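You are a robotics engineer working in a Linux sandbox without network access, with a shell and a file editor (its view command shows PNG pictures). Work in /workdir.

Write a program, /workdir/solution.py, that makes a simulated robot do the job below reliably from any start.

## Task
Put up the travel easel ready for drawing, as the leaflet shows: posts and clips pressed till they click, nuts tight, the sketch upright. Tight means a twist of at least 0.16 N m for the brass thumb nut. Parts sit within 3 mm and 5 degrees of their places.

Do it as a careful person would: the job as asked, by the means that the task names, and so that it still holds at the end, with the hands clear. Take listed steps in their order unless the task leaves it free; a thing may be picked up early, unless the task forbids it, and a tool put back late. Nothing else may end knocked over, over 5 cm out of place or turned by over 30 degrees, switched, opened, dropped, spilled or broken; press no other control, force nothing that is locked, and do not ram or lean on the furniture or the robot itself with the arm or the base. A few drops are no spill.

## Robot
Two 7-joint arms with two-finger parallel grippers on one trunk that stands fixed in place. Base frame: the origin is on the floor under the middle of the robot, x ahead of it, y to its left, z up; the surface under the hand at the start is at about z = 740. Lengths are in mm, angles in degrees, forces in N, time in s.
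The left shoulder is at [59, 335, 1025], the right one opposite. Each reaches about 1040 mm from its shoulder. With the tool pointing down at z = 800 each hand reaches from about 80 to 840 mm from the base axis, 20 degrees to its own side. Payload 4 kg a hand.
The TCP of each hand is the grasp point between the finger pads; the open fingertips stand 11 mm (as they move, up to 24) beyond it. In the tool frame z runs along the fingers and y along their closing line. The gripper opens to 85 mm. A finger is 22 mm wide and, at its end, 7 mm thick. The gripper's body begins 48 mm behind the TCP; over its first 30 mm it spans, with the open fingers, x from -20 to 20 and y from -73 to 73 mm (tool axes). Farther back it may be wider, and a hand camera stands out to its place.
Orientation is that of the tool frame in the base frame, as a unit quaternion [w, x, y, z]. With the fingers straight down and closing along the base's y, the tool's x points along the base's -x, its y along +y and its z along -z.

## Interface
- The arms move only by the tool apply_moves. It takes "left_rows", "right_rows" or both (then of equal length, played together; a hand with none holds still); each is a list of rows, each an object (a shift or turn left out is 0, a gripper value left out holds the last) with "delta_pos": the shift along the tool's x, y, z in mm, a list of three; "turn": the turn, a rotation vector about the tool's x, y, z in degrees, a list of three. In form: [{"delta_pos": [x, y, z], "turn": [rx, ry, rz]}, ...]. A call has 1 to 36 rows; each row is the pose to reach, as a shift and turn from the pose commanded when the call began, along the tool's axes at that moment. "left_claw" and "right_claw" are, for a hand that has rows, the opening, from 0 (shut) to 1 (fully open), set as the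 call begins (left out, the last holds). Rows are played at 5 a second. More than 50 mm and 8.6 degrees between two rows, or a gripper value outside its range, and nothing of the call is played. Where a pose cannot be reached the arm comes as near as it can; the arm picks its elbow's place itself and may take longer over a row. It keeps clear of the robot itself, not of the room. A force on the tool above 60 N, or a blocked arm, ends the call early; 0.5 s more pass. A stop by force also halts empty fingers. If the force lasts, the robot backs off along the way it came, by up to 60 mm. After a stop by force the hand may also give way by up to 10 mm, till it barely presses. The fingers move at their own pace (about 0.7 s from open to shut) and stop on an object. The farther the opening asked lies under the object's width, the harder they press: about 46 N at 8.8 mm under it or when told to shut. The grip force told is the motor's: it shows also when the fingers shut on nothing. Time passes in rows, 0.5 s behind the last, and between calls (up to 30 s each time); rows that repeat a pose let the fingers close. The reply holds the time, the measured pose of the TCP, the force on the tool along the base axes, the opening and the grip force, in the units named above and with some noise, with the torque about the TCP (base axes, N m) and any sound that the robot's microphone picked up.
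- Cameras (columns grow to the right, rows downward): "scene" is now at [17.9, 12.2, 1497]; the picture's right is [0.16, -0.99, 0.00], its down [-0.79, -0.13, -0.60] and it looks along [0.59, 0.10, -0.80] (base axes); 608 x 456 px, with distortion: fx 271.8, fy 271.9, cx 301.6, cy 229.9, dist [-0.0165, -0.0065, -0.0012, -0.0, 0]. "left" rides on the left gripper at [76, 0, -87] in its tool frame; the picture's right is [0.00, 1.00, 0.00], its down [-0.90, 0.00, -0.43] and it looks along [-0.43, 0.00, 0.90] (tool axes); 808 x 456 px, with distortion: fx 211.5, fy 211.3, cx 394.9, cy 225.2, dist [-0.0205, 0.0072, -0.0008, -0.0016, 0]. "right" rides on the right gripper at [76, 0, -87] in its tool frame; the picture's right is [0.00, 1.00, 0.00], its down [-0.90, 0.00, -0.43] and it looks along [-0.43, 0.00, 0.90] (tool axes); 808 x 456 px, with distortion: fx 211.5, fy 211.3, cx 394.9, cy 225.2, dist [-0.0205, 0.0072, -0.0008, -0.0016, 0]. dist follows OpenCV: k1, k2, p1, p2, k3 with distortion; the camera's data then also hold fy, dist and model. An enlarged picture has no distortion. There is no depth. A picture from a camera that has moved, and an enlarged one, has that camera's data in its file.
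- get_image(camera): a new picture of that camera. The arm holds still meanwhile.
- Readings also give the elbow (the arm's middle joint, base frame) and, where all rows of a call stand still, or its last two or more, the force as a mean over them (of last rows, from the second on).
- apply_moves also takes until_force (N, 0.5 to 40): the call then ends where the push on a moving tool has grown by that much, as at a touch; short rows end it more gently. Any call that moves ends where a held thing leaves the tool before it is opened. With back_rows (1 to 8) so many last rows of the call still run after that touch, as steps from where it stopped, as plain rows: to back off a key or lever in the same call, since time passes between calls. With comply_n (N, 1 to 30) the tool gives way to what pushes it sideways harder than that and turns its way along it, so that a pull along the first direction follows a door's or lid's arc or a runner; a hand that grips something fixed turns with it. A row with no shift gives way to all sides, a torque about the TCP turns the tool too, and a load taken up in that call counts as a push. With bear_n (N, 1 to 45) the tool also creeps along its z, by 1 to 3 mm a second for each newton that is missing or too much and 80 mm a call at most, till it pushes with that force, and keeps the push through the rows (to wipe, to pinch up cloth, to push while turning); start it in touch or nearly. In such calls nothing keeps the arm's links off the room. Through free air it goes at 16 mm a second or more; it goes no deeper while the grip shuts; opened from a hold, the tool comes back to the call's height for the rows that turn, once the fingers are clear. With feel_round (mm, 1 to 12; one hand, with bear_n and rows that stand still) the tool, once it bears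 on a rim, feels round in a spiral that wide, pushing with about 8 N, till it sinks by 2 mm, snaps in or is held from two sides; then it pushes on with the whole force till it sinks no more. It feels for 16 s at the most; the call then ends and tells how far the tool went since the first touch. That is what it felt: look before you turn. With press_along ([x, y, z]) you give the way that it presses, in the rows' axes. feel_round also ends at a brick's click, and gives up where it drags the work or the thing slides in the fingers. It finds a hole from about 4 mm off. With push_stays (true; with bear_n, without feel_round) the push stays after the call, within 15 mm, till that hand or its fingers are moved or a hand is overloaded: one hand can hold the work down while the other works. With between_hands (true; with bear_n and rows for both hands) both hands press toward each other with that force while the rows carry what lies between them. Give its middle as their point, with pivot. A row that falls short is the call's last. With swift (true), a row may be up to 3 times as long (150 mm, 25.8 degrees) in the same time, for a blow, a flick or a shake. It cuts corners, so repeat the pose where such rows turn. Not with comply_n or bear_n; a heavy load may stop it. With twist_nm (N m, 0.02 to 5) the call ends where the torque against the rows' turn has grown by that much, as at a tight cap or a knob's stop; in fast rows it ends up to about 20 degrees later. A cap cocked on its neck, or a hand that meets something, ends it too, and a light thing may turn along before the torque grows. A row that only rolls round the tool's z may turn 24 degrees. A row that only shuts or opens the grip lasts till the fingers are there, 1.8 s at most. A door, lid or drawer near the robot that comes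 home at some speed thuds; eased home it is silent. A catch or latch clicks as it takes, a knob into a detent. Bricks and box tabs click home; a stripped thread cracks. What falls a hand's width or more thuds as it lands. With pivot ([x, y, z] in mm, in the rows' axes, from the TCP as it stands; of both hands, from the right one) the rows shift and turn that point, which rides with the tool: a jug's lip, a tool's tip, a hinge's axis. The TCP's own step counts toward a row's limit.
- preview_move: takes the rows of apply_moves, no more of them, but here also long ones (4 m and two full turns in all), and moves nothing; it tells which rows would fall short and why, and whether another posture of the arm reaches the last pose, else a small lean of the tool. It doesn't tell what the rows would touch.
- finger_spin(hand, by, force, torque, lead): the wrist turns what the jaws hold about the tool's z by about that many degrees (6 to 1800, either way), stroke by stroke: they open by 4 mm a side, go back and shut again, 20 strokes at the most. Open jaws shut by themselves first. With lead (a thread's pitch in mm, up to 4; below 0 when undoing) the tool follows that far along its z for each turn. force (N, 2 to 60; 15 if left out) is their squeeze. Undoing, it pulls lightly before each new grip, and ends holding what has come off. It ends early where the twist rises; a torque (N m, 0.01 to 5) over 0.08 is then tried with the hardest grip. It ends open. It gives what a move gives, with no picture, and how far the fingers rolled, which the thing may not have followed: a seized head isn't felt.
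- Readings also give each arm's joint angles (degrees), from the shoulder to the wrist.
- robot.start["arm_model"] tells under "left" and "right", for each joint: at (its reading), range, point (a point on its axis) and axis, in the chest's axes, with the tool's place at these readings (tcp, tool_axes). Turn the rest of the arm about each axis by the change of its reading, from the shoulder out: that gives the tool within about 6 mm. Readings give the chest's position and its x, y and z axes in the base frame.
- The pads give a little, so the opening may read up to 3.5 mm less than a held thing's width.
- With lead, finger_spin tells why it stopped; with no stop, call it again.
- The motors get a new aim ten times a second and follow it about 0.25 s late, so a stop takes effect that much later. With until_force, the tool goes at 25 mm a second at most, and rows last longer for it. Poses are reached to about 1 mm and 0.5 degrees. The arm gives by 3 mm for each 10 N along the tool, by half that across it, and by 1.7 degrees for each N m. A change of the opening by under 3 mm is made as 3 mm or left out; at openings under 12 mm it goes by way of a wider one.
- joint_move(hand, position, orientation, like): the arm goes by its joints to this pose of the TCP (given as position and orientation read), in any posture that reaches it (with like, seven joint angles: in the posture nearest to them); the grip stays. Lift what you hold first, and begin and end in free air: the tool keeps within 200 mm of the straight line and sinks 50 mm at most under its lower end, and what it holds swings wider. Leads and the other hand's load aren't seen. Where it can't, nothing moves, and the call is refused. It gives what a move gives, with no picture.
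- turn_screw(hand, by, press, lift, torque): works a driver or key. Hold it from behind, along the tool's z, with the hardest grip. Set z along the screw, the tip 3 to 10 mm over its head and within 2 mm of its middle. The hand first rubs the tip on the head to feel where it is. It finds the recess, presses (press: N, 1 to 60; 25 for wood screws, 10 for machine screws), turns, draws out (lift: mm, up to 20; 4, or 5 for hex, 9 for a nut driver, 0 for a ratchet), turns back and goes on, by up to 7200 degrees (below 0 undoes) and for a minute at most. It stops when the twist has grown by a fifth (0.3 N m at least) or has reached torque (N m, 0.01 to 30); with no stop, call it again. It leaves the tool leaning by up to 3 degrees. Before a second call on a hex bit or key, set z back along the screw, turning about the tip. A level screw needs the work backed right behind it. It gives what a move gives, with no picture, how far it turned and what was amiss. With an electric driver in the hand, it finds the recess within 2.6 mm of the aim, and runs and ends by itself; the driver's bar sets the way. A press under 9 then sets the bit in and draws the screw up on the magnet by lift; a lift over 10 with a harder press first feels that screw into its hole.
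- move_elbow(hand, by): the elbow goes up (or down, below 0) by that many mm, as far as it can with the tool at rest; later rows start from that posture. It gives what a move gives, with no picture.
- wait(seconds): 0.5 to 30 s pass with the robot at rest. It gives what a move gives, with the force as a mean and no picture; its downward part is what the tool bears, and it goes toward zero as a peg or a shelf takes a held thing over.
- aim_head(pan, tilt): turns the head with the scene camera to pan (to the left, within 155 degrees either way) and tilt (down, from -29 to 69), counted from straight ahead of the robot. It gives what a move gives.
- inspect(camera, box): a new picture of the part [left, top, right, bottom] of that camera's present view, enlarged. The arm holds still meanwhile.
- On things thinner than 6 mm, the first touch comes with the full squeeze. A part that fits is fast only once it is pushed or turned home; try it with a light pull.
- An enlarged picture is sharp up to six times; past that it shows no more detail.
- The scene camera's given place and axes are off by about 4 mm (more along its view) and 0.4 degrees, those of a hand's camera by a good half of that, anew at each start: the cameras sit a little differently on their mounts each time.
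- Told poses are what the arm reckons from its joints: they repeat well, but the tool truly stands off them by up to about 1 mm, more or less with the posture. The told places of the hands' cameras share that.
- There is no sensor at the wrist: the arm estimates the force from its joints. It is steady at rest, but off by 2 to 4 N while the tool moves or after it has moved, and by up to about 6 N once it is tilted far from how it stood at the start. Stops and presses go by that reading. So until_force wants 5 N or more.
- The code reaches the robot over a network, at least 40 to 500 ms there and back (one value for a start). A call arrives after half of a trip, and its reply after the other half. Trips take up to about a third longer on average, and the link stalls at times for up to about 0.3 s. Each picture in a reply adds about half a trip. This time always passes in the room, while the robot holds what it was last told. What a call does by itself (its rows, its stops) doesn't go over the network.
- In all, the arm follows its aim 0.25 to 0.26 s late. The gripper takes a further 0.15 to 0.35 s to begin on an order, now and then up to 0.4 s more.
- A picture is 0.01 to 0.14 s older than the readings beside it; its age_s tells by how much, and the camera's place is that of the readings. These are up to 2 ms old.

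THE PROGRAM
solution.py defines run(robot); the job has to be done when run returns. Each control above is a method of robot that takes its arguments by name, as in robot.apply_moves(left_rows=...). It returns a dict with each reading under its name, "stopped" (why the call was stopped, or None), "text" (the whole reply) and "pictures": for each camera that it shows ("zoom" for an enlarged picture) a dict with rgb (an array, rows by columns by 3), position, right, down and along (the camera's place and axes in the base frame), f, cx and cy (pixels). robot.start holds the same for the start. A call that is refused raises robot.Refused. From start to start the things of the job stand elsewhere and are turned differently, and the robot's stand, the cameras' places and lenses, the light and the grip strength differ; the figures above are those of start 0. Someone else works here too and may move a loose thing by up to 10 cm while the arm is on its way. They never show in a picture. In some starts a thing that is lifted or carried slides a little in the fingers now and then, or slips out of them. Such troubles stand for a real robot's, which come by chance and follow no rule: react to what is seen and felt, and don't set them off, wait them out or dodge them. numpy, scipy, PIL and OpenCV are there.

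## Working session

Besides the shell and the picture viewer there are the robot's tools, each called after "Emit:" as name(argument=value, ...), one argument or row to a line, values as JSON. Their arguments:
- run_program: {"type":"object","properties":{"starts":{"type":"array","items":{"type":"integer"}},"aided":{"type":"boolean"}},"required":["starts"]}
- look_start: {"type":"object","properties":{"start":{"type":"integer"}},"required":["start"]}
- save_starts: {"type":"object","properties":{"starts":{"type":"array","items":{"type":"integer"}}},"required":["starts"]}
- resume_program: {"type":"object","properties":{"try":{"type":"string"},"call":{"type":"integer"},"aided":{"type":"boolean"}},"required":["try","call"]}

Start 0 reads:
time_s: 0.0
left_position: [495.8, 222.9, 1007.6]
left_orientation: [0.0, 0.0, 1.0, 0.0]
left_wrist_force: [0.0, 0.0, 0.0]
left_wrist_torque: [0.0, 0.0, 0.0]
left_width: 85.2
left_gripper_force: 0.1
left_joint angles: [-10.2, 25.1, -35.8, 86.7, 15.1, 73.0, 152.5]
left_elbow: [231.0, 367.1, 1407.0]
right_position: [428.1, -165.0, 1082.9]
right_orientation: [0.0, -0.002, 1.0, 0.0]
right_wrist_force: [0.0, 0.0, 0.0]
right_wrist_torque: [0.0, 0.0, 0.0]
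right_width: 85.2
right_gripper_force: 0.2
right_joint angles: [-8.6, 17.7, -45.0, 84.0, 12.5, 83.5, 143.7]
right_elbow: [180.9, -356.0, 1426.9]
chest position: [0.1, -0.1, 1024.6]
chest axes: [[1.0, 0.0, 0.0], [0.0, 1.0, 0.0], [0.0, 0.0, 1.0]]
head pan, tilt: [9.4, 53.0]
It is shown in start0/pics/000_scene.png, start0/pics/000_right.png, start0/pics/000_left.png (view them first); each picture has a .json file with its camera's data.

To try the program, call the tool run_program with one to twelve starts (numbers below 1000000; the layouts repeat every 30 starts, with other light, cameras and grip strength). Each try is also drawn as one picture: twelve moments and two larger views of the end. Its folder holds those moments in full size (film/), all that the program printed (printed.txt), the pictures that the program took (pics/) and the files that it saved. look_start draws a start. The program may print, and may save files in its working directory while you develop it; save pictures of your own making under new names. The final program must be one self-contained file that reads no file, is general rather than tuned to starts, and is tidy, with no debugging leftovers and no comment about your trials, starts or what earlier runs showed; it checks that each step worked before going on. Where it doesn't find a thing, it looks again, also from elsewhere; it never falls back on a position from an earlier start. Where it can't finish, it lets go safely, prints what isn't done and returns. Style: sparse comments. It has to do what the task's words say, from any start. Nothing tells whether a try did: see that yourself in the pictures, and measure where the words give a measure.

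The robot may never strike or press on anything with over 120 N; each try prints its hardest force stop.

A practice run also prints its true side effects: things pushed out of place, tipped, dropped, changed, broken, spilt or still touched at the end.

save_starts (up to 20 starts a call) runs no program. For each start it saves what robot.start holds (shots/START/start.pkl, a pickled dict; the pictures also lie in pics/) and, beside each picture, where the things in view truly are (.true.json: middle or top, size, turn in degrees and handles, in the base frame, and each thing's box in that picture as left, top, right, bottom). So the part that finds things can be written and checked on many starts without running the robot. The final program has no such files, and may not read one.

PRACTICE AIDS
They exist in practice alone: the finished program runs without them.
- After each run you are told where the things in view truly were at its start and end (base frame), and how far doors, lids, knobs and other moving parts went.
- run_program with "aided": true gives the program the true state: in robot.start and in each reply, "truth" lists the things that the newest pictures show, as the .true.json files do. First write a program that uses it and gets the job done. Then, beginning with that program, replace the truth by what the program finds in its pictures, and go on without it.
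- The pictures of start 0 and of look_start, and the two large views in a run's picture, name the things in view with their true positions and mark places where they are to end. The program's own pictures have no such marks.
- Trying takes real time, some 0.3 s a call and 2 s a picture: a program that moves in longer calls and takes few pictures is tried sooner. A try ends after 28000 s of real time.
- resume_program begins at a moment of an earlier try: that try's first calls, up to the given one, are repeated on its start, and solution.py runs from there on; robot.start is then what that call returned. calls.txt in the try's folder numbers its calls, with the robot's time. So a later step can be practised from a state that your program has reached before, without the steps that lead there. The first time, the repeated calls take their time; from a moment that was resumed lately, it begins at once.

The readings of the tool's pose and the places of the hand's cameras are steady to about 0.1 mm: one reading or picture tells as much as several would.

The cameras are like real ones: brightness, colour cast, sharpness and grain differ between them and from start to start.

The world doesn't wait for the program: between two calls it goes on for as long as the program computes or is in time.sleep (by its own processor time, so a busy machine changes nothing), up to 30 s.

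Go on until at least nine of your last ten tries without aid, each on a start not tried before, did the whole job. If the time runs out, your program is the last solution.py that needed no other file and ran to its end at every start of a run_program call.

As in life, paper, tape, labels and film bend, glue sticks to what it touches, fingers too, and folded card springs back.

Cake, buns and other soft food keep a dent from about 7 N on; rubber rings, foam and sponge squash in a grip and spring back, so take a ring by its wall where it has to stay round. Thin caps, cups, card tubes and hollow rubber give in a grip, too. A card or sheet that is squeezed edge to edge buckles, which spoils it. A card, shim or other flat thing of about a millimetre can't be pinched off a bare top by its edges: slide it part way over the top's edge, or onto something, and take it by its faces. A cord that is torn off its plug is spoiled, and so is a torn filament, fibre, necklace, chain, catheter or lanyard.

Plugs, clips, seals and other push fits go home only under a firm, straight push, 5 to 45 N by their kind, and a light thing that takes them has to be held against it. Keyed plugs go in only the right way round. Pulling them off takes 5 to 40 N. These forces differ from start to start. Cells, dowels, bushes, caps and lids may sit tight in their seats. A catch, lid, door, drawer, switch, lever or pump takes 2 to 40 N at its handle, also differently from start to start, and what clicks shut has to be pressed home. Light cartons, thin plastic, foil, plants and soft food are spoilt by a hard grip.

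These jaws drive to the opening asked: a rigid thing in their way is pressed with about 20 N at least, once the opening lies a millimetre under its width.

```bash
cd /workdir; ls -laR . | head -50; cat start0/pics/*.json; nproc; free -g; python3 -c "import numpy, scipy, cv2, PIL, sys; print(sys.version, numpy.__version__, scipy.__version__, cv2.__version__)"
```

```text
.:
total 16
drwxr-xr-x  4 agent agent 4096 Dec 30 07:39 .
drwxr-xr-x 22 root  root  4096 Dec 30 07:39 ..
drwxr-xr-x  2 agent agent 4096 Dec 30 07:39 pics
drwxr-xr-x  3 agent agent 4096 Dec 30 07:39 start0

./pics:
total 8
drwxr-xr-x 2 agent agent 4096 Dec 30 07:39 .
drwxr-xr-x 4 agent agent 4096 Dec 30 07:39 ..

./start0:
total 12
drwxr-xr-x 3 agent agent 4096 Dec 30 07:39 .
drwxr-xr-x 4 agent agent 4096 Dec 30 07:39 ..
drwxr-xr-x 2 agent agent 4096 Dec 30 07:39 pics

./start0/pics:
total 1292
drwxr-xr-x 2 agent agent   4096 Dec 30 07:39 .
drwxr-xr-x 3 agent agent   4096 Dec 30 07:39 ..
-rw-r--r-- 1 agent agent    274 Jan  1  1970 000_left.json
-rw-r--r-- 1 agent agent 452743 Jan  1  1970 000_left.png
-rw-r--r-- 1 agent agent    275 Jan  1  1970 000_right.json
-rw-r--r-- 1 agent agent 511269 Jan  1  1970 000_right.png
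-rw-r--r-- 1 agent agent    272 Jan  1  1970 000_scene.json
-rw-r--r-- 1 agent agent 333467 Jan  1  1970 000_scene.png
{"position": [419.9, 222.3, 1093.7], "right": [-0.001, 1.0, -0.0011], "down": [0.9026, 0.0014, 0.4305], "along": [0.4305, -0.0005, -0.9026], "f": 211.5, "cx": 394.9, "cy": 225.2, "fy": 211.3, "dist": [-0.0205, 0.0072, -0.0008, -0.0016, 0], "model": "radial", "age_s": 0.078}{"position": [354.1, -164.9, 1168.7], "right": [-0.0035, 1.0, -0.0018], "down": [0.9028, 0.0039, 0.4301], "along": [0.4301, -0.0001, -0.9028], "f": 211.5, "cx": 394.9, "cy": 225.2, "fy": 211.3, "dist": [-0.0205, 0.0072, -0.0008, -0.0016, 0], "model": "radial", "age_s": 0.08}{"position": [17.9, 12.2, 1497.0], "right": [0.1632, -0.9866, 0.0], "down": [-0.7878, -0.1303, -0.6019], "along": [0.5939, 0.0982, -0.7985], "f": 271.8, "cx": 301.6, "cy": 229.9, "fy": 271.9, "dist": [-0.0165, -0.0065, -0.0012, -0.0, 0], "model": "radial", "age_s": 0.083}2
               total        used        free      shared  buff/cache   available
Mem:               3           0           3           0           0           3
Swap:              0           0           0
3.13.15 (main, Aug  5 2026, 12:25:43) [GCC 15.3.0] 2.3.5 1.16.1 4.12.0
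```

View /workdir/start0/pics/000_scene.png

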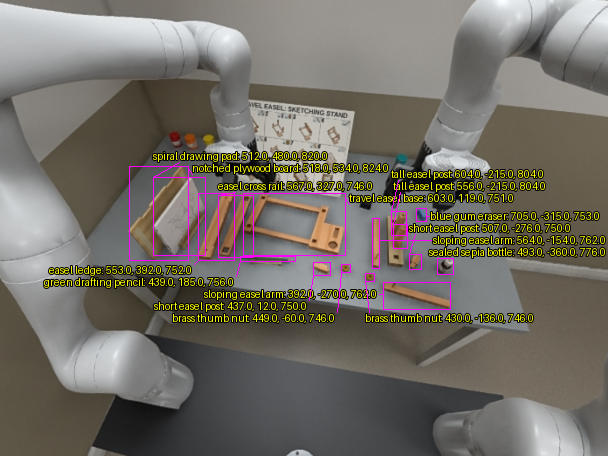

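View /workdir/start0/pics/000_right.png

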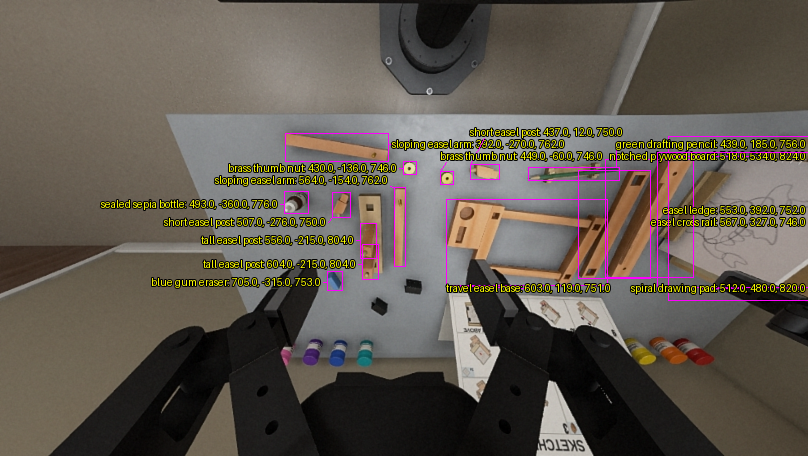

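View /workdir/start0/pics/000_left.png

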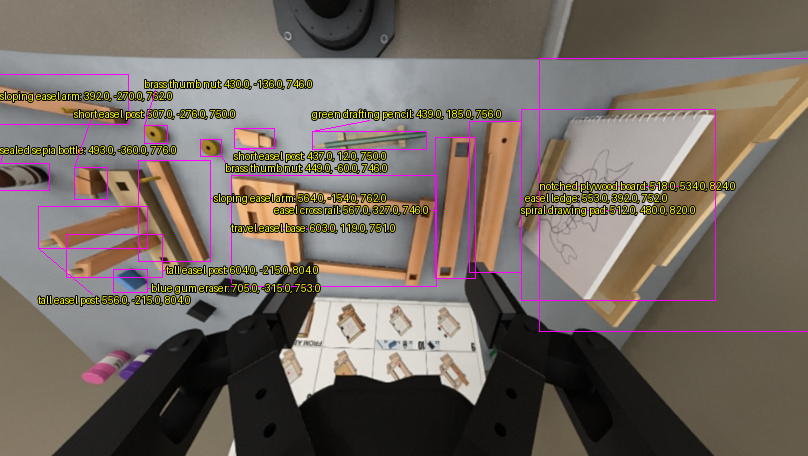

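Emit:
save_starts(
  starts=[0,1,2,3,4,5,6,7,8,9,10,11,12,13,14,15,16,17,18,19],
)

```text
shots/0: start.pkl, pics/000_scene.true.json, pics/000_right.true.json, pics/000_left.true.json
shots/1: start.pkl, pics/000_scene.true.json, pics/000_right.true.json, pics/000_left.true.json
shots/2: start.pkl, pics/000_scene.true.json, pics/000_right.true.json, pics/000_left.true.json
shots/3: start.pkl, pics/000_scene.true.json, pics/000_right.true.json, pics/000_left.true.json
shots/4: start.pkl, pics/000_scene.true.json, pics/000_right.true.json, pics/000_left.true.json
shots/5: start.pkl, pics/000_scene.true.json, pics/000_right.true.json, pics/000_left.true.json
shots/6: start.pkl, pics/000_scene.true.json, pics/000_right.true.json, pics/000_left.true.json
shots/7: start.pkl, pics/000_scene.true.json, pics/000_right.true.json, pics/000_left.true.json
shots/8: start.pkl, pics/000_scene.true.json, pics/000_right.true.json, pics/000_left.true.json
shots/9: start.pkl, pics/000_scene.true.json, pics/000_right.true.json, pics/000_left.true.json
shots/10: start.pkl, pics/000_scene.true.json, pics/000_right.true.json, pics/000_left.true.json
shots/11: start.pkl, pics/000_scene.true.json, pics/000_right.true.json, pics/000_left.true.json
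shots/12: start.pkl, pics/000_scene.true.json, pics/000_right.true.json, pics/000_left.true.json
shots/13: start.pkl, pics/000_scene.true.json, pics/000_right.true.json, pics/000_left.true.json
shots/14: start.pkl, pics/000_scene.true.json, pics/000_right.true.json, pics/000_left.true.json
shots/15: start.pkl, pics/000_scene.true.json, pics/000_right.true.json, pics/000_left.true.json
shots/16: start.pkl, pics/000_scene.true.json, pics/000_right.true.json, pics/000_left.true.json
shots/17: start.pkl, pics/000_scene.true.json, pics/000_right.true.json, pics/000_left.true.json
shots/18: start.pkl, pics/000_scene.true.json, pics/000_right.true.json, pics/000_left.true.json
shots/19: start.pkl, pics/000_scene.true.json, pics/000_right.true.json, pics/000_left.true.json
```

Emit:
look_start(
  start=1,
)

```text
time_s: 0.0
left_position: [440.7, 131.7, 1087.2]
left_orientation: [-0.001, -0.001, 1.0, 0.0]
left_wrist_force: [0.0, 0.0, 0.0]
left_wrist_torque: [0.0, 0.0, 0.0]
left_width: 85.2
left_gripper_force: 0.2
left_joint angles: [6.8, 18.7, -29.5, 78.9, 9.0, 84.9, 144.1]
left_elbow: [190.9, 320.2, 1423.9]
right_position: [474.9, -264.1, 1008.4]
right_orientation: [-0.001, 0.0, 1.0, 0.0]
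right_wrist_force: [0.0, 0.0, 0.0]
right_wrist_torque: [0.0, 0.0, 0.0]
right_width: 85.2
right_gripper_force: 0.0
right_joint angles: [-28.1, 26.6, -55.1, 91.5, 22.4, 73.8, 149.5]
right_elbow: [218.1, -423.9, 1403.1]
chest position: [-0.3, -0.0, 1025.0]
chest axes: [[1.0, 0.0, 0.0], [0.0, 1.0, 0.0], [0.0, 0.0, 1.0]]
head pan, tilt: [10.1, 52.4]
pictures: runs/002_start1/pics/000_scene.png, runs/002_start1/pics/000_right.png, runs/002_start1/pics/000_left.png
```

```bash
cd /workdir; ls shots/0 shots/0/pics; for f in shots/0/pics/000_scene.true.json; do python3 -c "
import json
d=json.load(open('$f'))
print(type(d))
for t in (d if isinstance(d,list) else d.items()): print(t)
"; done; python3 -c "
import pickle
d=pickle.load(open('shots/0/start.pkl','rb'))
for k,v in d.items():
    if k!='pictures': print(k, v)
print({k:(type(x), getattr(x,'shape',x)) for k,x in d['pictures']['left'].items()})
"
```

```text
shots/0:
pics
start.pkl

shots/0/pics:
000_left.json
000_left.png
000_left.true.json
000_right.json
000_right.png
000_right.true.json
000_scene.json
000_scene.png
000_scene.true.json
<class 'dict'>
('time_s', 0.0)
('things', [{'name': 'travel easel base', 'centre': [603.0, 119.0, 751.0], 'size': [328.0, 180.0, 22.0], 'yaw': -97.0, 'tilt': 0, 'foot_top_z': [740.0, 762.0], 'box': [243, 193, 345, 255]}, {'name': 'easel cross rail', 'centre': [567.0, 327.0, 746.0], 'size': [266.0, 34.0, 12.0], 'yaw': -1.0, 'tilt': 0, 'foot_top_z': [740.0, 752.0], 'box': [218, 195, 253, 257]}, {'name': 'sloping easel arm', 'centre': [392.0, -270.0, 762.0], 'size': [20.0, 188.0, 44.0], 'yaw': 171.0, 'tilt': 0, 'foot_top_z': [740.0, 784.0], 'box': [383, 282, 450, 309]}, {'name': 'sloping easel arm', 'centre': [564.0, -154.0, 762.0], 'size': [20.0, 188.0, 44.0], 'yaw': -91.0, 'tilt': 0, 'foot_top_z':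 [740.0, 784.0], 'box': [372, 218, 379, 268]}, {'name': 'easel ledge', 'centre': [553.0, 392.0, 752.0], 'size': [280.0, 42.0, 25.0], 'yaw': 3.0, 'tilt': 0, 'foot_top_z': [740.0, 765.0], 'box': [198, 193, 234, 260]}, {'name': 'notched plywood board', 'centre': [518.0, 534.0, 824.0], 'size': [280.0, 14.0, 157.0], 'yaw': -6.0, 'tilt': 0, 'foot_top_z': [746.0, 903.0], 'box': [129, 166, 188, 260]}, {'name': 'spiral drawing pad', 'centre': [512.0, 480.0, 820.0], 'size': [212.0, 9.0, 148.0], 'yaw': -6.0, 'tilt': 0, 'foot_top_z': [746.0, 894.0], 'box': [153, 177, 205, 255]}, {'name': 'green drafting pencil', 'centre': [439.0, 185.0, 756.0], 'size': [172.0, 8.0, 7.0], 'yaw': -84.0, 'tilt': 0, 'foot_top_z': [752.0, 759.0], 'box': [240, 256, 295, 261]}, {'name': 'blue gum eraser', 'centre': [705.0, -315.0, 753.0], 'size': [40.0, 14.0, 26.0], 'yaw': -159.0, 'tilt': 0, 'foot_top_z': [740.0, 766.0], 'box': [416, 208, 426, 221]}, {'name': 'sealed sepia bottle', 'centre': [493.0, -360.0, 776.0], 'size': [29.0, 29.0, 72.0], 'yaw': 12.0, 'tilt': 0, 'foot_top_z': [740.0, 812.0], 'box': [437, 258, 453, 274]}, {'name': 'short easel post', 'centre': [507.0, -276.0, 750.0], 'size': [20.0, 20.0, 56.0], 'yaw': 178.0, 'tilt': 90, 'foot_top_z': [740.0, 760.0], 'box': [409, 254, 421, 269]}, {'name': 'short easel post', 'centre': [437.0, 12.0, 750.0], 'size': [20.0, 20.0, 56.0], 'yaw': 104.0, 'tilt': 90, 'foot_top_z': [740.0, 760.0], 'box': [313, 262, 330, 275]}, {'name': 'tall easel post', 'centre': [556.0, -215.0, 804.0], 'size': [26.0, 20.0, 120.0], 'yaw': 0.0, 'tilt': 0, 'foot_top_z': [744.0, 864.0], 'box': [393, 224, 407, 248]}, {'name': 'tall easel post', 'centre': [604.0, -215.0, 804.0], 'size': [26.0, 20.0, 120.0], 'yaw': -90.0, 'tilt': 0, 'foot_top_z': [744.0, 864.0], 'box': [391, 211, 406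, 235]}, {'name': 'brass thumb nut', 'centre': [430.0, -136.0, 746.0], 'size': [24.0, 24.0, 13.0], 'yaw': 179.0, 'tilt': 0, 'foot_top_z': [740.0, 753.0], 'box': [365, 273, 374, 281]}, {'name': 'brass thumb nut', 'centre': [449.0, -60.0, 746.0], 'size': [24.0, 24.0, 13.0], 'yaw': -145.0, 'tilt': 0, 'foot_top_z': [740.0, 753.0], 'box': [341, 264, 350, 272]}])
stopped None
text time_s: 0.0
left_position: [495.8, 222.9, 1007.6]
left_orientation: [0.0, 0.0, 1.0, 0.0]
left_wrist_force: [0.0, 0.0, 0.0]
left_wrist_torque: [0.0, 0.0, 0.0]
left_width: 85.2
left_gripper_force: 0.1
left_joint angles: [-10.2, 25.1, -35.8, 86.7, 15.1, 73.0, 152.5]
left_elbow: [231.0, 367.1, 1407.0]
right_position: [428.1, -165.0, 1082.9]
right_orientation: [0.0, -0.002, 1.0, 0.0]
right_wrist_force: [0.0, 0.0, 0.0]
right_wrist_torque: [0.0, 0.0, 0.0]
right_width: 85.2
right_gripper_force: 0.2
right_joint angles: [-8.6, 17.7, -45.0, 84.0, 12.5, 83.5, 143.7]
right_elbow: [180.9, -356.0, 1426.9]
chest position: [0.1, -0.1, 1024.6]
chest axes: [[1.0, 0.0, 0.0], [0.0, 1.0, 0.0], [0.0, 0.0, 1.0]]
head pan, tilt: [9.4, 53.0]
time_s 0.0
left_position [495.8, 222.9, 1007.6]
left_orientation [0.0, 0.0, 1.0, 0.0]
left_wrist_force [0.0, 0.0, 0.0]
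left_wrist_torque [0.0, 0.0, 0.0]
left_width 85.2
left_gripper_force 0.1
left_joint angles [-10.2, 25.1, -35.8, 86.7, 15.1, 73.0, 152.5]
left_elbow [231.0, 367.1, 1407.0]
right_position [428.1, -165.0, 1082.9]
right_orientation [0.0, -0.002, 1.0, 0.0]
right_wrist_force [0.0, 0.0, 0.0]
right_wrist_torque [0.0, 0.0, 0.0]
right_width 85.2
right_gripper_force 0.2
right_joint angles [-8.6, 17.7, -45.0, 84.0, 12.5, 83.5, 143.7]
right_elbow [180.9, -356.0, 1426.9]
chest position [0.1, -0.1, 1024.6]
chest axes [[1.0, 0.0, 0.0], [0.0, 1.0, 0.0], [0.0, 0.0, 1.0]]
head pan, tilt [9.4, 53.0]
arm_model {'left': {'at': [-10.16, 25.14, -35.78, 86.69, 15.06, 73.04, 152.53], 'range': [[-175.0, 175.0], [-126.0, 126.0], [-175.0, 175.0], [2.0, 145.0], [-175.0, 175.0], [-117.0, 117.0], [-175.0, 175.0]], 'point': [[60.0, 330.0, -128.4], [59.1, 335.3, 0.0], [145.9, 357.3, 190.4], [231.5, 367.4, 382.5], [406.0, 269.8, 323.2], [495.8, 222.9, 292.3], [495.7, 222.8, 124.9]], 'axis': [[0.0, 0.0, -1.0], [-0.1763, 0.9843, 0.0], [0.4182, 0.0749, 0.9053], [0.378, 0.8919, -0.2484], [0.8488, -0.441, -0.2918], [0.4611, 0.8874, 0.0001], [0.0, 0.0001, -1.0]], 'slides': [False, False, False, False, False, False, False], 'tcp': [495.7, 222.8, -17.2], 'tool_axes': [[-1.0, -0.0003, 0.0], [-0.0003, 1.0, 0.0001], [0.0, 0.0001, -1.0]]}, 'right': {'at': [-8.64, 17.68, -45.01, 84.05, 12.49, 83.46, 143.73], 'range': [[-175.0, 175.0], [-126.0, 126.0], [-175.0, 175.0], [2.0, 145.0], [-175.0, 175.0], [-117.0, 117.0], [-175.0, 175.0]], 'point': [[60.0, -330.0, -128.4], [59.2, -335.3, 0.0], [121.4, -351.2, 200.4], [181.0, -355.7, 402.3], [344.0, -227.6, 379.7], [428.6, -165.0, 367.5], [428.3, -164.9, 200.1]], 'axis': [[0.0, 0.0, 1.0], [0.1502, 0.9887, 0.0], [-0.3002, 0.0456, -0.9528], [-0.5599, 0.8002, 0.2148], [-0.7992,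 -0.59, 0.1148], [-0.594, 0.8045, 0.0], [0.0007, 0.0006, 1.0]], 'slides': [False, False, False, False, False, False, False], 'tcp': [428.2, -165.0, 58.0], 'tool_axes': [[-1.0, -0.0029, 0.0007], [-0.0029, 1.0, -0.0006], [-0.0007, -0.0006, -1.0]]}}
{'position': (<class 'numpy.ndarray'>, (3,)), 'right': (<class 'numpy.ndarray'>, (3,)), 'down': (<class 'numpy.ndarray'>, (3,)), 'along': (<class 'numpy.ndarray'>, (3,)), 'f': (<class 'float'>, 211.5), 'cx': (<class 'float'>, 394.9), 'cy': (<class 'float'>, 225.2), 'fy': (<class 'float'>, 211.3), 'dist': (<class 'numpy.ndarray'>, (5,)), 'model': (<class 'str'>, 'radial'), 'age_s': (<class 'float'>, 0.078), 'rgb': (<class 'numpy.ndarray'>, (456, 808, 3))}
```

View /workdir/runs/002_start1/pics/000_scene.png

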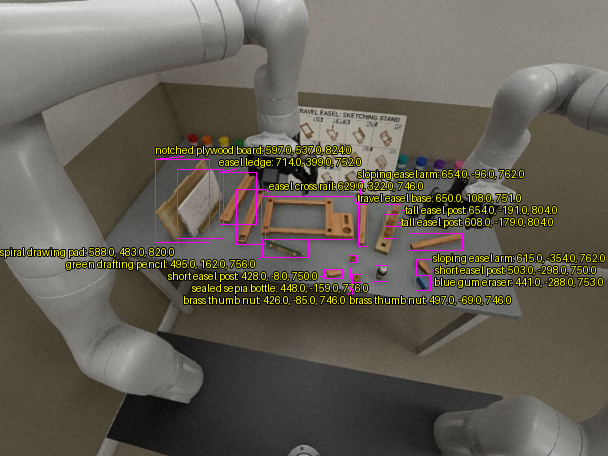

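Emit:
save_starts(
  starts=[20,21,22,23,24,25,26,27,28,29],
)

```text
shots/20: start.pkl, pics/000_scene.true.json, pics/000_right.true.json, pics/000_left.true.json
shots/21: start.pkl, pics/000_scene.true.json, pics/000_right.true.json, pics/000_left.true.json
shots/22: start.pkl, pics/000_scene.true.json, pics/000_right.true.json, pics/000_left.true.json
shots/23: start.pkl, pics/000_scene.true.json, pics/000_right.true.json, pics/000_left.true.json
shots/24: start.pkl, pics/000_scene.true.json, pics/000_right.true.json, pics/000_left.true.json
shots/25: start.pkl, pics/000_scene.true.json, pics/000_right.true.json, pics/000_left.true.json
shots/26: start.pkl, pics/000_scene.true.json, pics/000_right.true.json, pics/000_left.true.json
shots/27: start.pkl, pics/000_scene.true.json, pics/000_right.true.json, pics/000_left.true.json
shots/28: start.pkl, pics/000_scene.true.json, pics/000_right.true.json, pics/000_left.true.json
shots/29: start.pkl, pics/000_scene.true.json, pics/000_right.true.json, pics/000_left.true.json
```

```bash
cd /workdir; cat > solution.py <<'EOF'
import numpy as np, json
from scipy.spatial.transform import Rotation as Rot
from PIL import Image

def run(robot):
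    print(robot.start.keys())
    r = robot.joint_move(hand='left', position=[400, 560, 1150], orientation=[0,0,1,0])
    print(r['text'])
    r = robot.joint_move(hand='right', position=[400, -480, 1150], orientation=[0,0,1,0])
    r = robot.aim_head(pan=0, tilt=40)
    print(r['text'], r['pictures'].keys())
    r = robot.get_image(camera='scene')
    print(r['text'])
    print(json.dumps(r.get('truth'), indent=0))
    r = robot.inspect(camera='scene', box=[190,150,350,270])
    print(r['text'], {k:(v.shape if hasattr(v,'shape') and v.size>10 else v) for k,v in r['pictures']['zoom'].items()})
    for b in ([200,160,290,228],[270,160,360,228],[200,210,290,278],[270,210,360,278]):
        robot.inspect(camera='scene', box=b)
    for b in ([100,220,260,340],[200,240,360,360],[320,240,480,360]):
        robot.inspect(camera='scene', box=b)
EOF
```

```text
(no output)
```

Emit:
run_program(
  starts=[0],
  aided=true,
)

```text
start 0: the program ran to its end; ended at 34 s after 12 calls; force stops 0; side effects: none; picture: runs/004_start0/film.png
truly, at the start (base frame, mm): travel easel base middle [603.0, 119.0, 751.0], turned -97.0 degrees; easel cross rail middle [567.0, 327.0, 746.0], turned -1.0 degrees; sloping easel arm middle [392.0, -270.0, 762.0], turned 171.0 degrees; sloping easel arm middle [564.0, -154.0, 762.0], turned -91.0 degrees; easel ledge middle [553.0, 392.0, 752.0], turned 3.0 degrees; notched plywood board middle [518.0, 534.0, 824.0], turned -6.0 degrees; spiral drawing pad middle [512.0, 480.0, 820.0], turned -6.0 degrees; green drafting pencil middle [439.0, 185.0, 756.0], turned -84.0 degrees; blue gum eraser middle [705.0, -315.0, 753.0], turned -159.0 degrees; sealed sepia bottle middle [493.0, -360.0, 776.0], turned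 12.0 degrees; short easel post middle [507.0, -276.0, 750.0], turned 178.0 degrees; short easel post middle [437.0, 12.0, 750.0], turned 104.0 degrees; tall easel post middle [556.0, -215.0, 804.0], turned 0.0 degrees; tall easel post middle [604.0, -215.0, 804.0], turned -90.0 degrees; brass thumb nut middle [430.0, -136.0, 746.0], turned 179.0 degrees; brass thumb nut middle [449.0, -60.0, 746.0], turned -145.0 degrees
truly, at the end (base frame, mm): travel easel base middle [603.0, 119.0, 751.0], turned -97.0 degrees; easel cross rail middle [567.0, 327.0, 746.0], turned -1.0 degrees; sloping easel arm middle [392.0, -270.0, 762.0], turned 171.0 degrees; sloping easel arm middle [564.0, -154.0, 762.0], turned -91.0 degrees; easel ledge middle [553.0, 392.0, 752.0], turned 3.0 degrees; notched plywood board middle [518.0, 534.0, 824.0], turned -6.0 degrees; spiral drawing pad middle [512.0, 480.0, 820.0], turned -6.0 degrees; green drafting pencil middle [439.0, 185.0, 756.0], turned -84.0 degrees; blue gum eraser middle [705.0, -315.0, 753.0], turned -159.0 degrees; sealed sepia bottle middle [493.0, -360.0, 776.0], turned 12.0 degrees; short easel post middle [507.0, -276.0, 750.0], turned 178.0 degrees; short easel post middle [437.0, 12.0, 750.0], turned 104.0 degrees; tall easel post middle [556.0, -215.0, 804.0], turned 0.0 degrees; tall easel post middle [604.0, -215.0, 804.0], turned -90.0 degrees; brass thumb nut middle [430.0, -136.0, 746.0], turned 179.0 degrees; brass thumb nut middle [449.0, -60.0, 746.0], turned -145.0 degrees

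{
"name": "sloping easel arm",
"centre": [
392.0,
-270.0,
762.0
],
"size": [
20.0,
188.0,
44.0
],
"yaw": 171.0,
"tilt": 0,
"foot_top_z": [
740.0,
784.0
]
},
{
"name": "sloping easel arm",
"centre": [
564.0,
-154.0,
762.0
],
"size": [
20.0,
188.0,
44.0
],
"yaw": -91.0,
"tilt": 0,
"foot_top_z": [
740.0,
784.0
]
},
{
"name": "easel ledge",
"centre": [
553.0,
392.0,
752.0
],
"size": [
280.0,
42.0,
25.0
],
"yaw": 3.0,
"tilt": 0,
"foot_top_z": [
740.0,
765.0
]
},
{
"name": "notched plywood board",
"centre": [
518.0,
534.0,
824.0
],
"size": [
280.0,
14.0,
157.0
],
"yaw": -6.0,
"tilt": 0,
"foot_top_z": [
746.0,
903.0
]
},
{
"name": "spiral drawing pad",
"centre": [
512.0,
480.0,
820.0
],
"size": [
212.0,
9.0,
148.0
],
"yaw": -6.0,
"tilt": 0,
"foot_top_z": [
746.0,
894.0
]
},
{
"name": "green drafting pencil",
"centre": [
439.0,
185.0,
756.0
],
"size": [
172.0,
8.0,
7.0
],
"yaw": -84.0,
"tilt": 0,
"foot_top_z": [
752.0,
759.0
]
},
{
"name": "blue gum eraser",
"centre": [
705.0,
-315.0,
753.0
],
"size": [
40.0,
14.0,
26.0
],
"yaw": -159.0,
"tilt": 0,
"foot_top_z": [
740.0,
766.0
]
},
{
"name": "sealed sepia bottle",
"centre": [
493.0,
-360.0,
776.0
],
"size": [
29.0,
29.0,
72.0
],
"yaw": 12.0,
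"tilt": 0,
"foot_top_z": [
740.0,
812.0
]
},
{
"name": "short easel post",
"centre": [
507.0,
-276.0,
750.0
],
"size": [
20.0,
20.0,
56.0
],
"yaw": 178.0,
"tilt": 90,
"foot_top_z": [
740.0,
760.0
]
},
{
"name": "short easel post",
"centre": [
437.0,
12.0,
750.0
],
"size": [
20.0,
20.0,
56.0
],
"yaw": 104.0,
"tilt": 90,
"foot_top_z": [
740.0,
760.0
]
},
{
"name": "tall easel post",
"centre": [
556.0,
-215.0,
804.0
],
"size": [
26.0,
20.0,
120.0
],
"yaw": 0.0,
"tilt": 0,
"foot_top_z": [
744.0,
864.0
]
},
{
"name": "tall easel post",
"centre": [
604.0,
-215.0,
804.0
],
"size": [
26.0,
20.0,
120.0
],
"yaw": -90.0,
"tilt": 0,
"foot_top_z": [
744.0,
864.0
]
},
{
"name": "brass thumb nut",
"centre": [
430.0,
-136.0,
746.0
],
"size": [
24.0,
24.0,
13.0
],
"yaw": 179.0,
"tilt": 0,
"foot_top_z": [
740.0,
753.0
]
},
{
"name": "brass thumb nut",
"centre": [
449.0,
-60.0,
746.0
],
"size": [
24.0,
24.0,
13.0
],
"yaw": -145.0,
"tilt": 0,
"foot_top_z": [
740.0,
753.0
]
}
]
3.77 times; it has an f, cx and cy of its own {'position': array([3.0000e+01, 1.0000e-01, 1.5154e+03]), 'right': array([ 0.0011, -1.    ,  0.    ]), 'down': array([-6.424e-01, -7.000e-04, -7.664e-01]), 'along': array([ 0.7664,  0.0009, -0.6424]), 'f': 1025.8, 'cx': 424.0, 'cy': 302.1, 'age_s': 0.101, 'rgb': (454, 608, 3)}
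```

```bash
cd /workdir; ls runs/004_start0 runs/004_start0/pics; head -60 runs/004_start0/printed.txt; cat runs/004_start0/calls.txt
```

```text
runs/004_start0:
calls.txt
film
film.png
pics
printed.txt
solution.py

runs/004_start0/pics:
000_left.json
000_left.png
000_right.json
000_right.png
000_scene.json
000_scene.png
006_scene.json
006_scene.png
007_zoom.json
007_zoom.png
008_zoom.json
008_zoom.png
009_zoom.json
009_zoom.png
010_zoom.json
010_zoom.png
011_zoom.json
011_zoom.png
012_zoom.json
012_zoom.png
013_zoom.json
013_zoom.png
014_zoom.json
014_zoom.png
dict_keys(['stopped', 'text', 'time_s', 'left_position', 'left_orientation', 'left_wrist_force', 'left_wrist_torque', 'left_width', 'left_gripper_force', 'left_joint angles', 'left_elbow', 'right_position', 'right_orientation', 'right_wrist_force', 'right_wrist_torque', 'right_width', 'right_gripper_force', 'right_joint angles', 'right_elbow', 'chest position', 'chest axes', 'head pan, tilt', 'truth', 'pictures', 'arm_model'])
time_s: 15.3
left_position: [400.1, 560.1, 1149.6]
left_orientation: [0.0, 0.002, 1.0, 0.001]
left_wrist_force: [-1.3, -3.4, -0.3]
left_wrist_torque: [0.45, -0.21, 0.0]
left_width: 85.2
left_gripper_force: 0.1
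left_joint angles: [-4.2, 15.0, 42.2, 73.2, -10.0, 95.5, -135.3]
left_elbow: [172.0, 345.0, 1430.1]
right_position: [428.1, -165.0, 1083.0]
right_orientation: [0.0, -0.002, 1.0, 0.0]
right_wrist_force: [-0.7, 0.1, -0.4]
right_wrist_torque: [-0.03, -0.16, 0.08]
right_width: 85.2
right_gripper_force: 0.0
right_joint angles: [-8.6, 17.7, -45.0, 84.1, 12.5, 83.5, 143.7]
right_elbow: [180.9, -356.0, 1426.9]
chest position: [0.1, -0.1, 1024.6]
chest axes: [[1.0, 0.0, 0.0], [0.0, 1.0, 0.0], [0.0, 0.0, 1.0]]
head pan, tilt: [9.4, 53.0]
time_s: 31.5
left_position: [400.1, 560.0, 1149.6]
left_orientation: [0.0, 0.002, 1.0, 0.001]
left_wrist_force: [-1.4, -0.4, -0.6]
left_wrist_torque: [0.03, -0.18, 0.03]
left_width: 85.2
left_gripper_force: 0.2
left_joint angles: [-4.2, 15.0, 42.2, 73.2, -10.0, 95.5, -135.3]
left_elbow: [172.0, 345.0, 1430.1]
right_position: [399.7, -480.2, 1150.0]
right_orientation: [-0.002, 0.0, 1.0, -0.001]
right_wrist_force: [1.0, -1.5, 1.1]
right_wrist_torque: [0.35, 0.03, -0.04]
right_width: 85.2
right_gripper_force: 0.0
right_joint angles: [33.4, 15.7, 78.1, 80.4, -15.2, 96.1, -137.4]
right_elbow: [166.2, -273.3, 1427.9]
chest position: [0.1, -0.1, 1024.6]
chest axes: [[1.0, 0.0, 0.0], [0.0, 1.0, 0.0], [0.0, 0.0, 1.0]]
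head pan, tilt: [0.1, 40.0] dict_keys([])
taken
[
{
"name": "travel easel base",
"centre": [
603.0,
119.0,
751.0
],
"size": [
328.0,
180.0,
22.0
],
"yaw": -97.0,
"tilt": 0,
"foot_top_z": [
740.0,
762.0
1 15.3 s joint_move
2 30.2 s joint_move
3 31.5 s aim_head
4 31.7 s get_image
5 31.9 s inspect
6 32.2 s inspect
7 32.4 s inspect
8 32.7 s inspect
9 33.0 s inspect
10 33.2 s inspect
11 33.5 s inspect
12 33.7 s inspect
```

View /workdir/runs/004_start0/film.png

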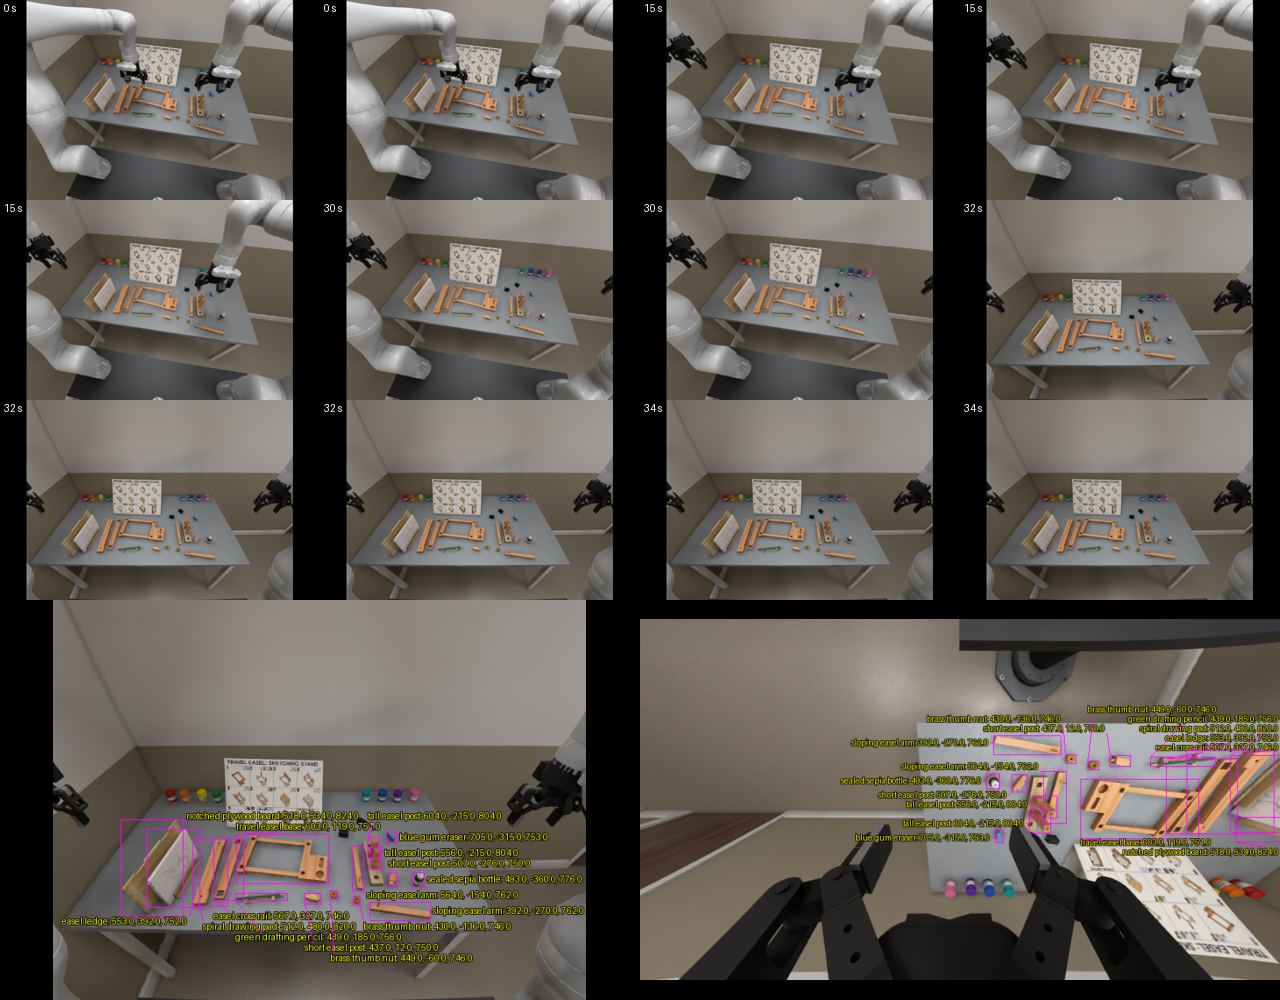

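View /workdir/runs/004_start0/pics/007_zoom.png

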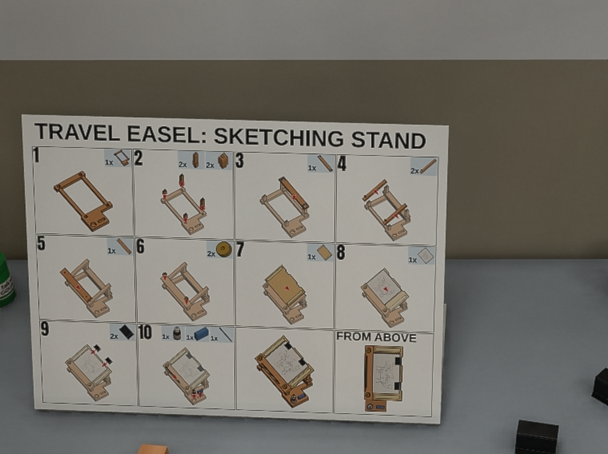

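View /workdir/runs/004_start0/pics/008_zoom.png

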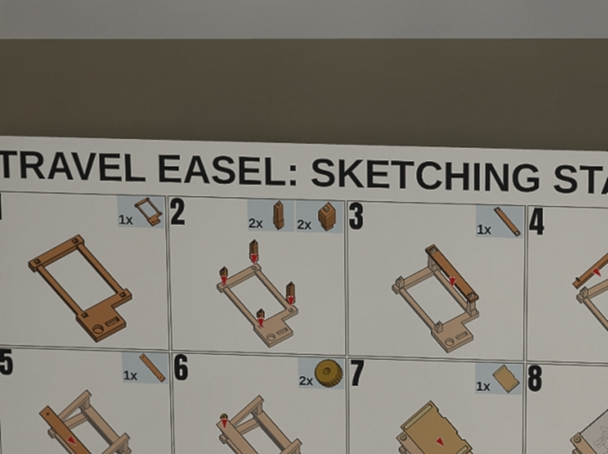

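View /workdir/runs/004_start0/pics/013_zoom.png

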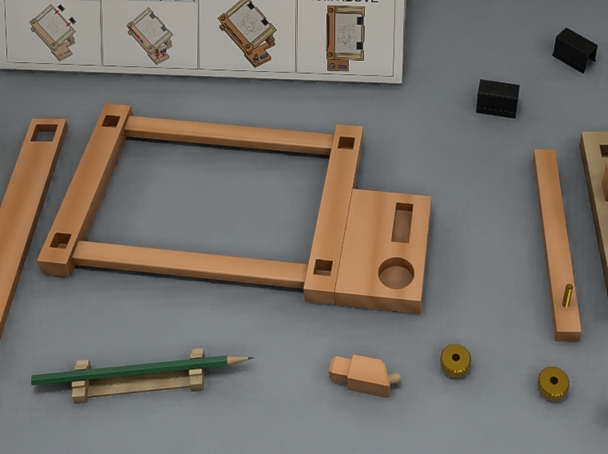

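```bash
mkdir -p /workdir/dev; cd /workdir/dev; cat > plib.py <<'EOF'
import numpy as np, json, cv2
from scipy.spatial.transform import Rotation as Rot

def unit(v):
    v = np.asarray(v, float)
    return v / np.linalg.norm(v)

def qmat(q):
    return Rot.from_quat([q[1], q[2], q[3], q[0]]).as_matrix()

def mquat(R):
    x, y, z, w = Rot.from_matrix(R).as_quat()
    return [float(w), float(x), float(y), float(z)]

def rz(a): return Rot.from_euler('z', a, degrees=True).as_matrix()
def ry(a): return Rot.from_euler('y', a, degrees=True).as_matrix()
def rx(a): return Rot.from_euler('x', a, degrees=True).as_matrix()
DOWN = np.diag([-1., 1., -1.])
CAM_P = np.array([76., 0, -87]); CAM_A = unit([-0.43, 0, 0.903])

class Bot:
    def __init__(s, robot):
        s.r = robot; s.last = robot.start
    def pose(s, h):
        return np.array(s.last[h + '_position'], float), qmat(s.last[h + '_orientation'])
    def call(s, name, **k):
        r = getattr(s.r, name)(**k)
        if 'left_position' in r: s.last = r
        return r
    def rows(s, h, p, R, step=45, ang=8):
        p0, R0 = s.pose(h)
        d = R0.T @ (np.asarray(p) - p0); t = Rot.from_matrix(R0.T @ R).as_rotvec(degrees=True)
        n = max(1, int(np.ceil(max(np.linalg.norm(d) / step, np.linalg.norm(t) / ang))))
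        return [dict(delta_pos=(d * i / n).tolist(), turn=(t * i / n).tolist()) for i in range(1, n + 1)]
    def move(s, h, p, R=None, claw=None, step=45, ang=8, **k):
        if R is None: R = s.pose(h)[1]
        while True:
            rows = s.rows(h, p, R, step, ang)
            a = {h + '_rows': rows[:36]}
            if claw is not None: a[h + '_claw'] = claw
            r = s.call('apply_moves', **a, **k)
            if len(rows) <= 36 or r['stopped']: break
        e = np.linalg.norm(s.pose(h)[0] - p)
        if r['stopped'] or e > 3: print('move', h, np.round(p), 'err', round(e, 1), r['stopped'], r['text'][-300:] if e > 3 else '')
        return r
    def zoom(s, h, pt, k, cam=None):
        p, R = s.pose(h)
        c = R.T @ (np.asarray(pt) - p) - CAM_P
        dn = np.array([-CAM_A[2], 0, CAM_A[0]])
        u = 394.9 + 211.5 * c[1] / (c @ CAM_A); v = 225.2 + 211.3 * (c @ dn) / (c @ CAM_A)
        w, hh = 404 / k, 228 / k
        u = np.clip(u, w, 808 - w); v = np.clip(v, hh, 456 - hh)
        return s.call('inspect', camera=h, box=[int(u - w), int(v - hh), int(u + w), int(v + hh)])
EOF
cat > p1.py <<'EOF'
def run(robot):
    b = Bot(robot)
    b.move('right', [400, -400, 1100], DOWN)
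    # leaflet
    R = ry(-40) @ DOWN
    b.move('left', [560, 200, 1050], DOWN)
    b.move('left', [690, 170, 960], R)
    print(b.last['text'])
    b.call('get_image', camera='left')
    for v in range(4):
        for u in range(3):
            b.call('inspect', camera='left', box=[200 + u * 130, 20 + v * 70, 200 + u * 130 + 150, 20 + v * 70 + 85])
EOF
cat plib.py p1.py > ../solution.py
python3 - <<'EOF'
import json, numpy as np
c=json.load(open('/workdir/runs/004_start0/pics/007_zoom.json'))
def ray(u,v): return np.array(c['along'])+np.array(c['right'])*(u-c['cx'])/c['f']+np.array(c['down'])*(v-c['cy'])/c['f']
for u,v in [(34,410),(440,423),(537,445)]:
    d=ray(u,v); p=np.array(c['position']); print(p+d*(740-p[2])/d[2])
EOF
```

```text
[779.01278084 408.72367351 740.        ]
[760.92973386 -15.54084861 740.        ]
[ 730.74089194 -113.08510036  740.        ]
```

```bash
cd /workdir/dev; cat > p1.py <<'EOF'
def run(robot):
    b = Bot(robot)
    b.move('right', [400, -400, 1100], DOWN)
    R = ry(-55) @ DOWN
    b.move('left', [560, 200, 1080], DOWN)
    b.move('left', [700, 196, 1040], R)
    print(b.last['text'])
    b.call('get_image', camera='left')
    for z, x in ((965, 845), (885, 820), (790, 785)):
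        for y in (345, 247, 148, 50):
            b.zoom('left', [x, y, z], 4.0)
EOF
cat plib.py p1.py > ../solution.py
```

```text
(no output)
```

Emit:
run_program(
  starts=[0],
)

```text
start 0: the program ran to its end; ended at 10 s after 16 calls; force stops 0; side effects: none; picture: runs/005_start0/film.png
truly, at the start (base frame, mm): travel easel base middle [603.0, 119.0, 751.0], turned -97.0 degrees; easel cross rail middle [567.0, 327.0, 746.0], turned -1.0 degrees; sloping easel arm middle [392.0, -270.0, 762.0], turned 171.0 degrees; sloping easel arm middle [564.0, -154.0, 762.0], turned -91.0 degrees; easel ledge middle [553.0, 392.0, 752.0], turned 3.0 degrees; notched plywood board middle [518.0, 534.0, 824.0], turned -6.0 degrees; spiral drawing pad middle [512.0, 480.0, 820.0], turned -6.0 degrees; green drafting pencil middle [439.0, 185.0, 756.0], turned -84.0 degrees; blue gum eraser middle [705.0, -315.0, 753.0], turned -159.0 degrees; sealed sepia bottle middle [493.0, -360.0, 776.0], turned 12.0 degrees; short easel post middle [507.0, -276.0, 750.0], turned 178.0 degrees; short easel post middle [437.0, 12.0, 750.0], turned 104.0 degrees; tall easel post middle [556.0, -215.0, 804.0], turned 0.0 degrees; tall easel post middle [604.0, -215.0, 804.0], turned -90.0 degrees; brass thumb nut middle [430.0, -136.0, 746.0], turned 179.0 degrees; brass thumb nut middle [449.0, -60.0, 746.0], turned -145.0 degrees
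truly, at the end (base frame, mm): travel easel base middle [603.0, 119.0, 751.0], turned -97.0 degrees; easel cross rail middle [567.0, 327.0, 746.0], turned -1.0 degrees; sloping easel arm middle [392.0, -270.0, 762.0], turned 171.0 degrees; sloping easel arm middle [564.0, -154.0, 762.0], turned -91.0 degrees; easel ledge middle [553.0, 392.0, 752.0], turned 3.0 degrees; notched plywood board middle [518.0, 534.0, 824.0], turned -6.0 degrees; spiral drawing pad middle [512.0, 480.0, 820.0], turned -6.0 degrees; green drafting pencil middle [439.0, 185.0, 756.0], turned -84.0 degrees; blue gum eraser middle [705.0, -315.0, 753.0], turned -159.0 degrees; sealed sepia bottle middle [493.0, -360.0, 776.0], turned 12.0 degrees; short easel post middle [507.0, -276.0, 750.0], turned 178.0 degrees; short easel post middle [437.0, 12.0, 750.0], turned 104.0 degrees; tall easel post middle [556.0, -215.0, 804.0], turned 0.0 degrees; tall easel post middle [604.0, -215.0, 804.0], turned -90.0 degrees; brass thumb nut middle [430.0, -136.0, 746.0], turned 179.0 degrees; brass thumb nut middle [449.0, -60.0, 746.0], turned -145.0 degrees
time_s: 6.2
left_position: [699.8, 195.2, 1040.1]
left_orientation: [0.463, -0.001, 0.886, 0.002]
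left_wrist_force: [-1.7, -2.2, -0.6]
left_wrist_torque: [0.18, -0.11, 0.22]
left_width: 85.2
left_gripper_force: 0.1
left_joint angles: [7.7, 23.9, -15.9, 105.2, 97.9, 22.4, 73.8]
left_elbow: [228.0, 313.1, 1409.9]
right_position: [400.3, -400.3, 1099.9]
right_orientation: [-0.001, -0.002, 1.0, 0.0]
right_wrist_force: [0.5, -0.5, 0.9]
right_wrist_torque: [0.1, -0.11, 0.06]
right_width: 85.2
right_gripper_force: 0.2
right_joint angles: [-69.0, 15.3, -73.0, 90.0, 14.7, 85.6, 175.6]
right_elbow: [88.1, -432.0, 1432.0]
left joints allow a turn about the tool's z of: [100.0, -250.0]
chest position: [0.2, -0.1, 1024.6]
chest axes: [[1.0, 0.0, -0.0001], [0.0, 1.0, 0.0], [0.0001, 0.0, 1.0]]
head pan, tilt: [9.4, 53.0]
```

```bash
cd /workdir; cat > dev/mont.py <<'EOF'
import sys, cv2, numpy as np
# mont.py out cols scale rot files...
out, cols, sc, rot = sys.argv[1], int(sys.argv[2]), float(sys.argv[3]), int(sys.argv[4])
ims=[]
for f in sys.argv[5:]:
    im=cv2.imread(f)
    if rot: im=np.ascontiguousarray(im[::-1,::-1])
    im=cv2.resize(im,None,fx=sc,fy=sc,interpolation=cv2.INTER_AREA if sc<1 else cv2.INTER_CUBIC)
    cv2.putText(im,f.split('/')[-1][:-4],(3,13),0,0.45,(0,255,255),1)
    ims.append(im)
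H=max(i.shape[0] for i in ims); W=max(i.shape[1] for i in ims)
rows=(len(ims)+cols-1)//cols
M=np.zeros((rows*H,cols*W,3),np.uint8)
for k,i in enumerate(ims): M[k//cols*H:k//cols*H+i.shape[0],k%cols*W:k%cols*W+i.shape[1]]=i
cv2.imwrite(out,M)
EOF
ls runs/005_start0/pics/*.png; P=runs/005_start0/pics; python3 dev/mont.py /tmp/a.png 2 1 1 $(ls $P/*zoom.png | head -4);  python3 dev/mont.py /tmp/b.png 2 1 1 $(ls $P/*zoom.png | tail -8 | head -4); python3 dev/mont.py /tmp/c.png 2 1 1 $(ls $P/*zoom.png | tail -4)
```

```text
runs/005_start0/pics/000_left.png
runs/005_start0/pics/000_right.png
runs/005_start0/pics/000_scene.png
runs/005_start0/pics/005_left.png
runs/005_start0/pics/006_zoom.png
runs/005_start0/pics/007_zoom.png
runs/005_start0/pics/008_zoom.png
runs/005_start0/pics/009_zoom.png
runs/005_start0/pics/010_zoom.png
runs/005_start0/pics/011_zoom.png
runs/005_start0/pics/012_zoom.png
runs/005_start0/pics/013_zoom.png
runs/005_start0/pics/014_zoom.png
runs/005_start0/pics/015_zoom.png
runs/005_start0/pics/016_zoom.png
runs/005_start0/pics/017_zoom.png
```

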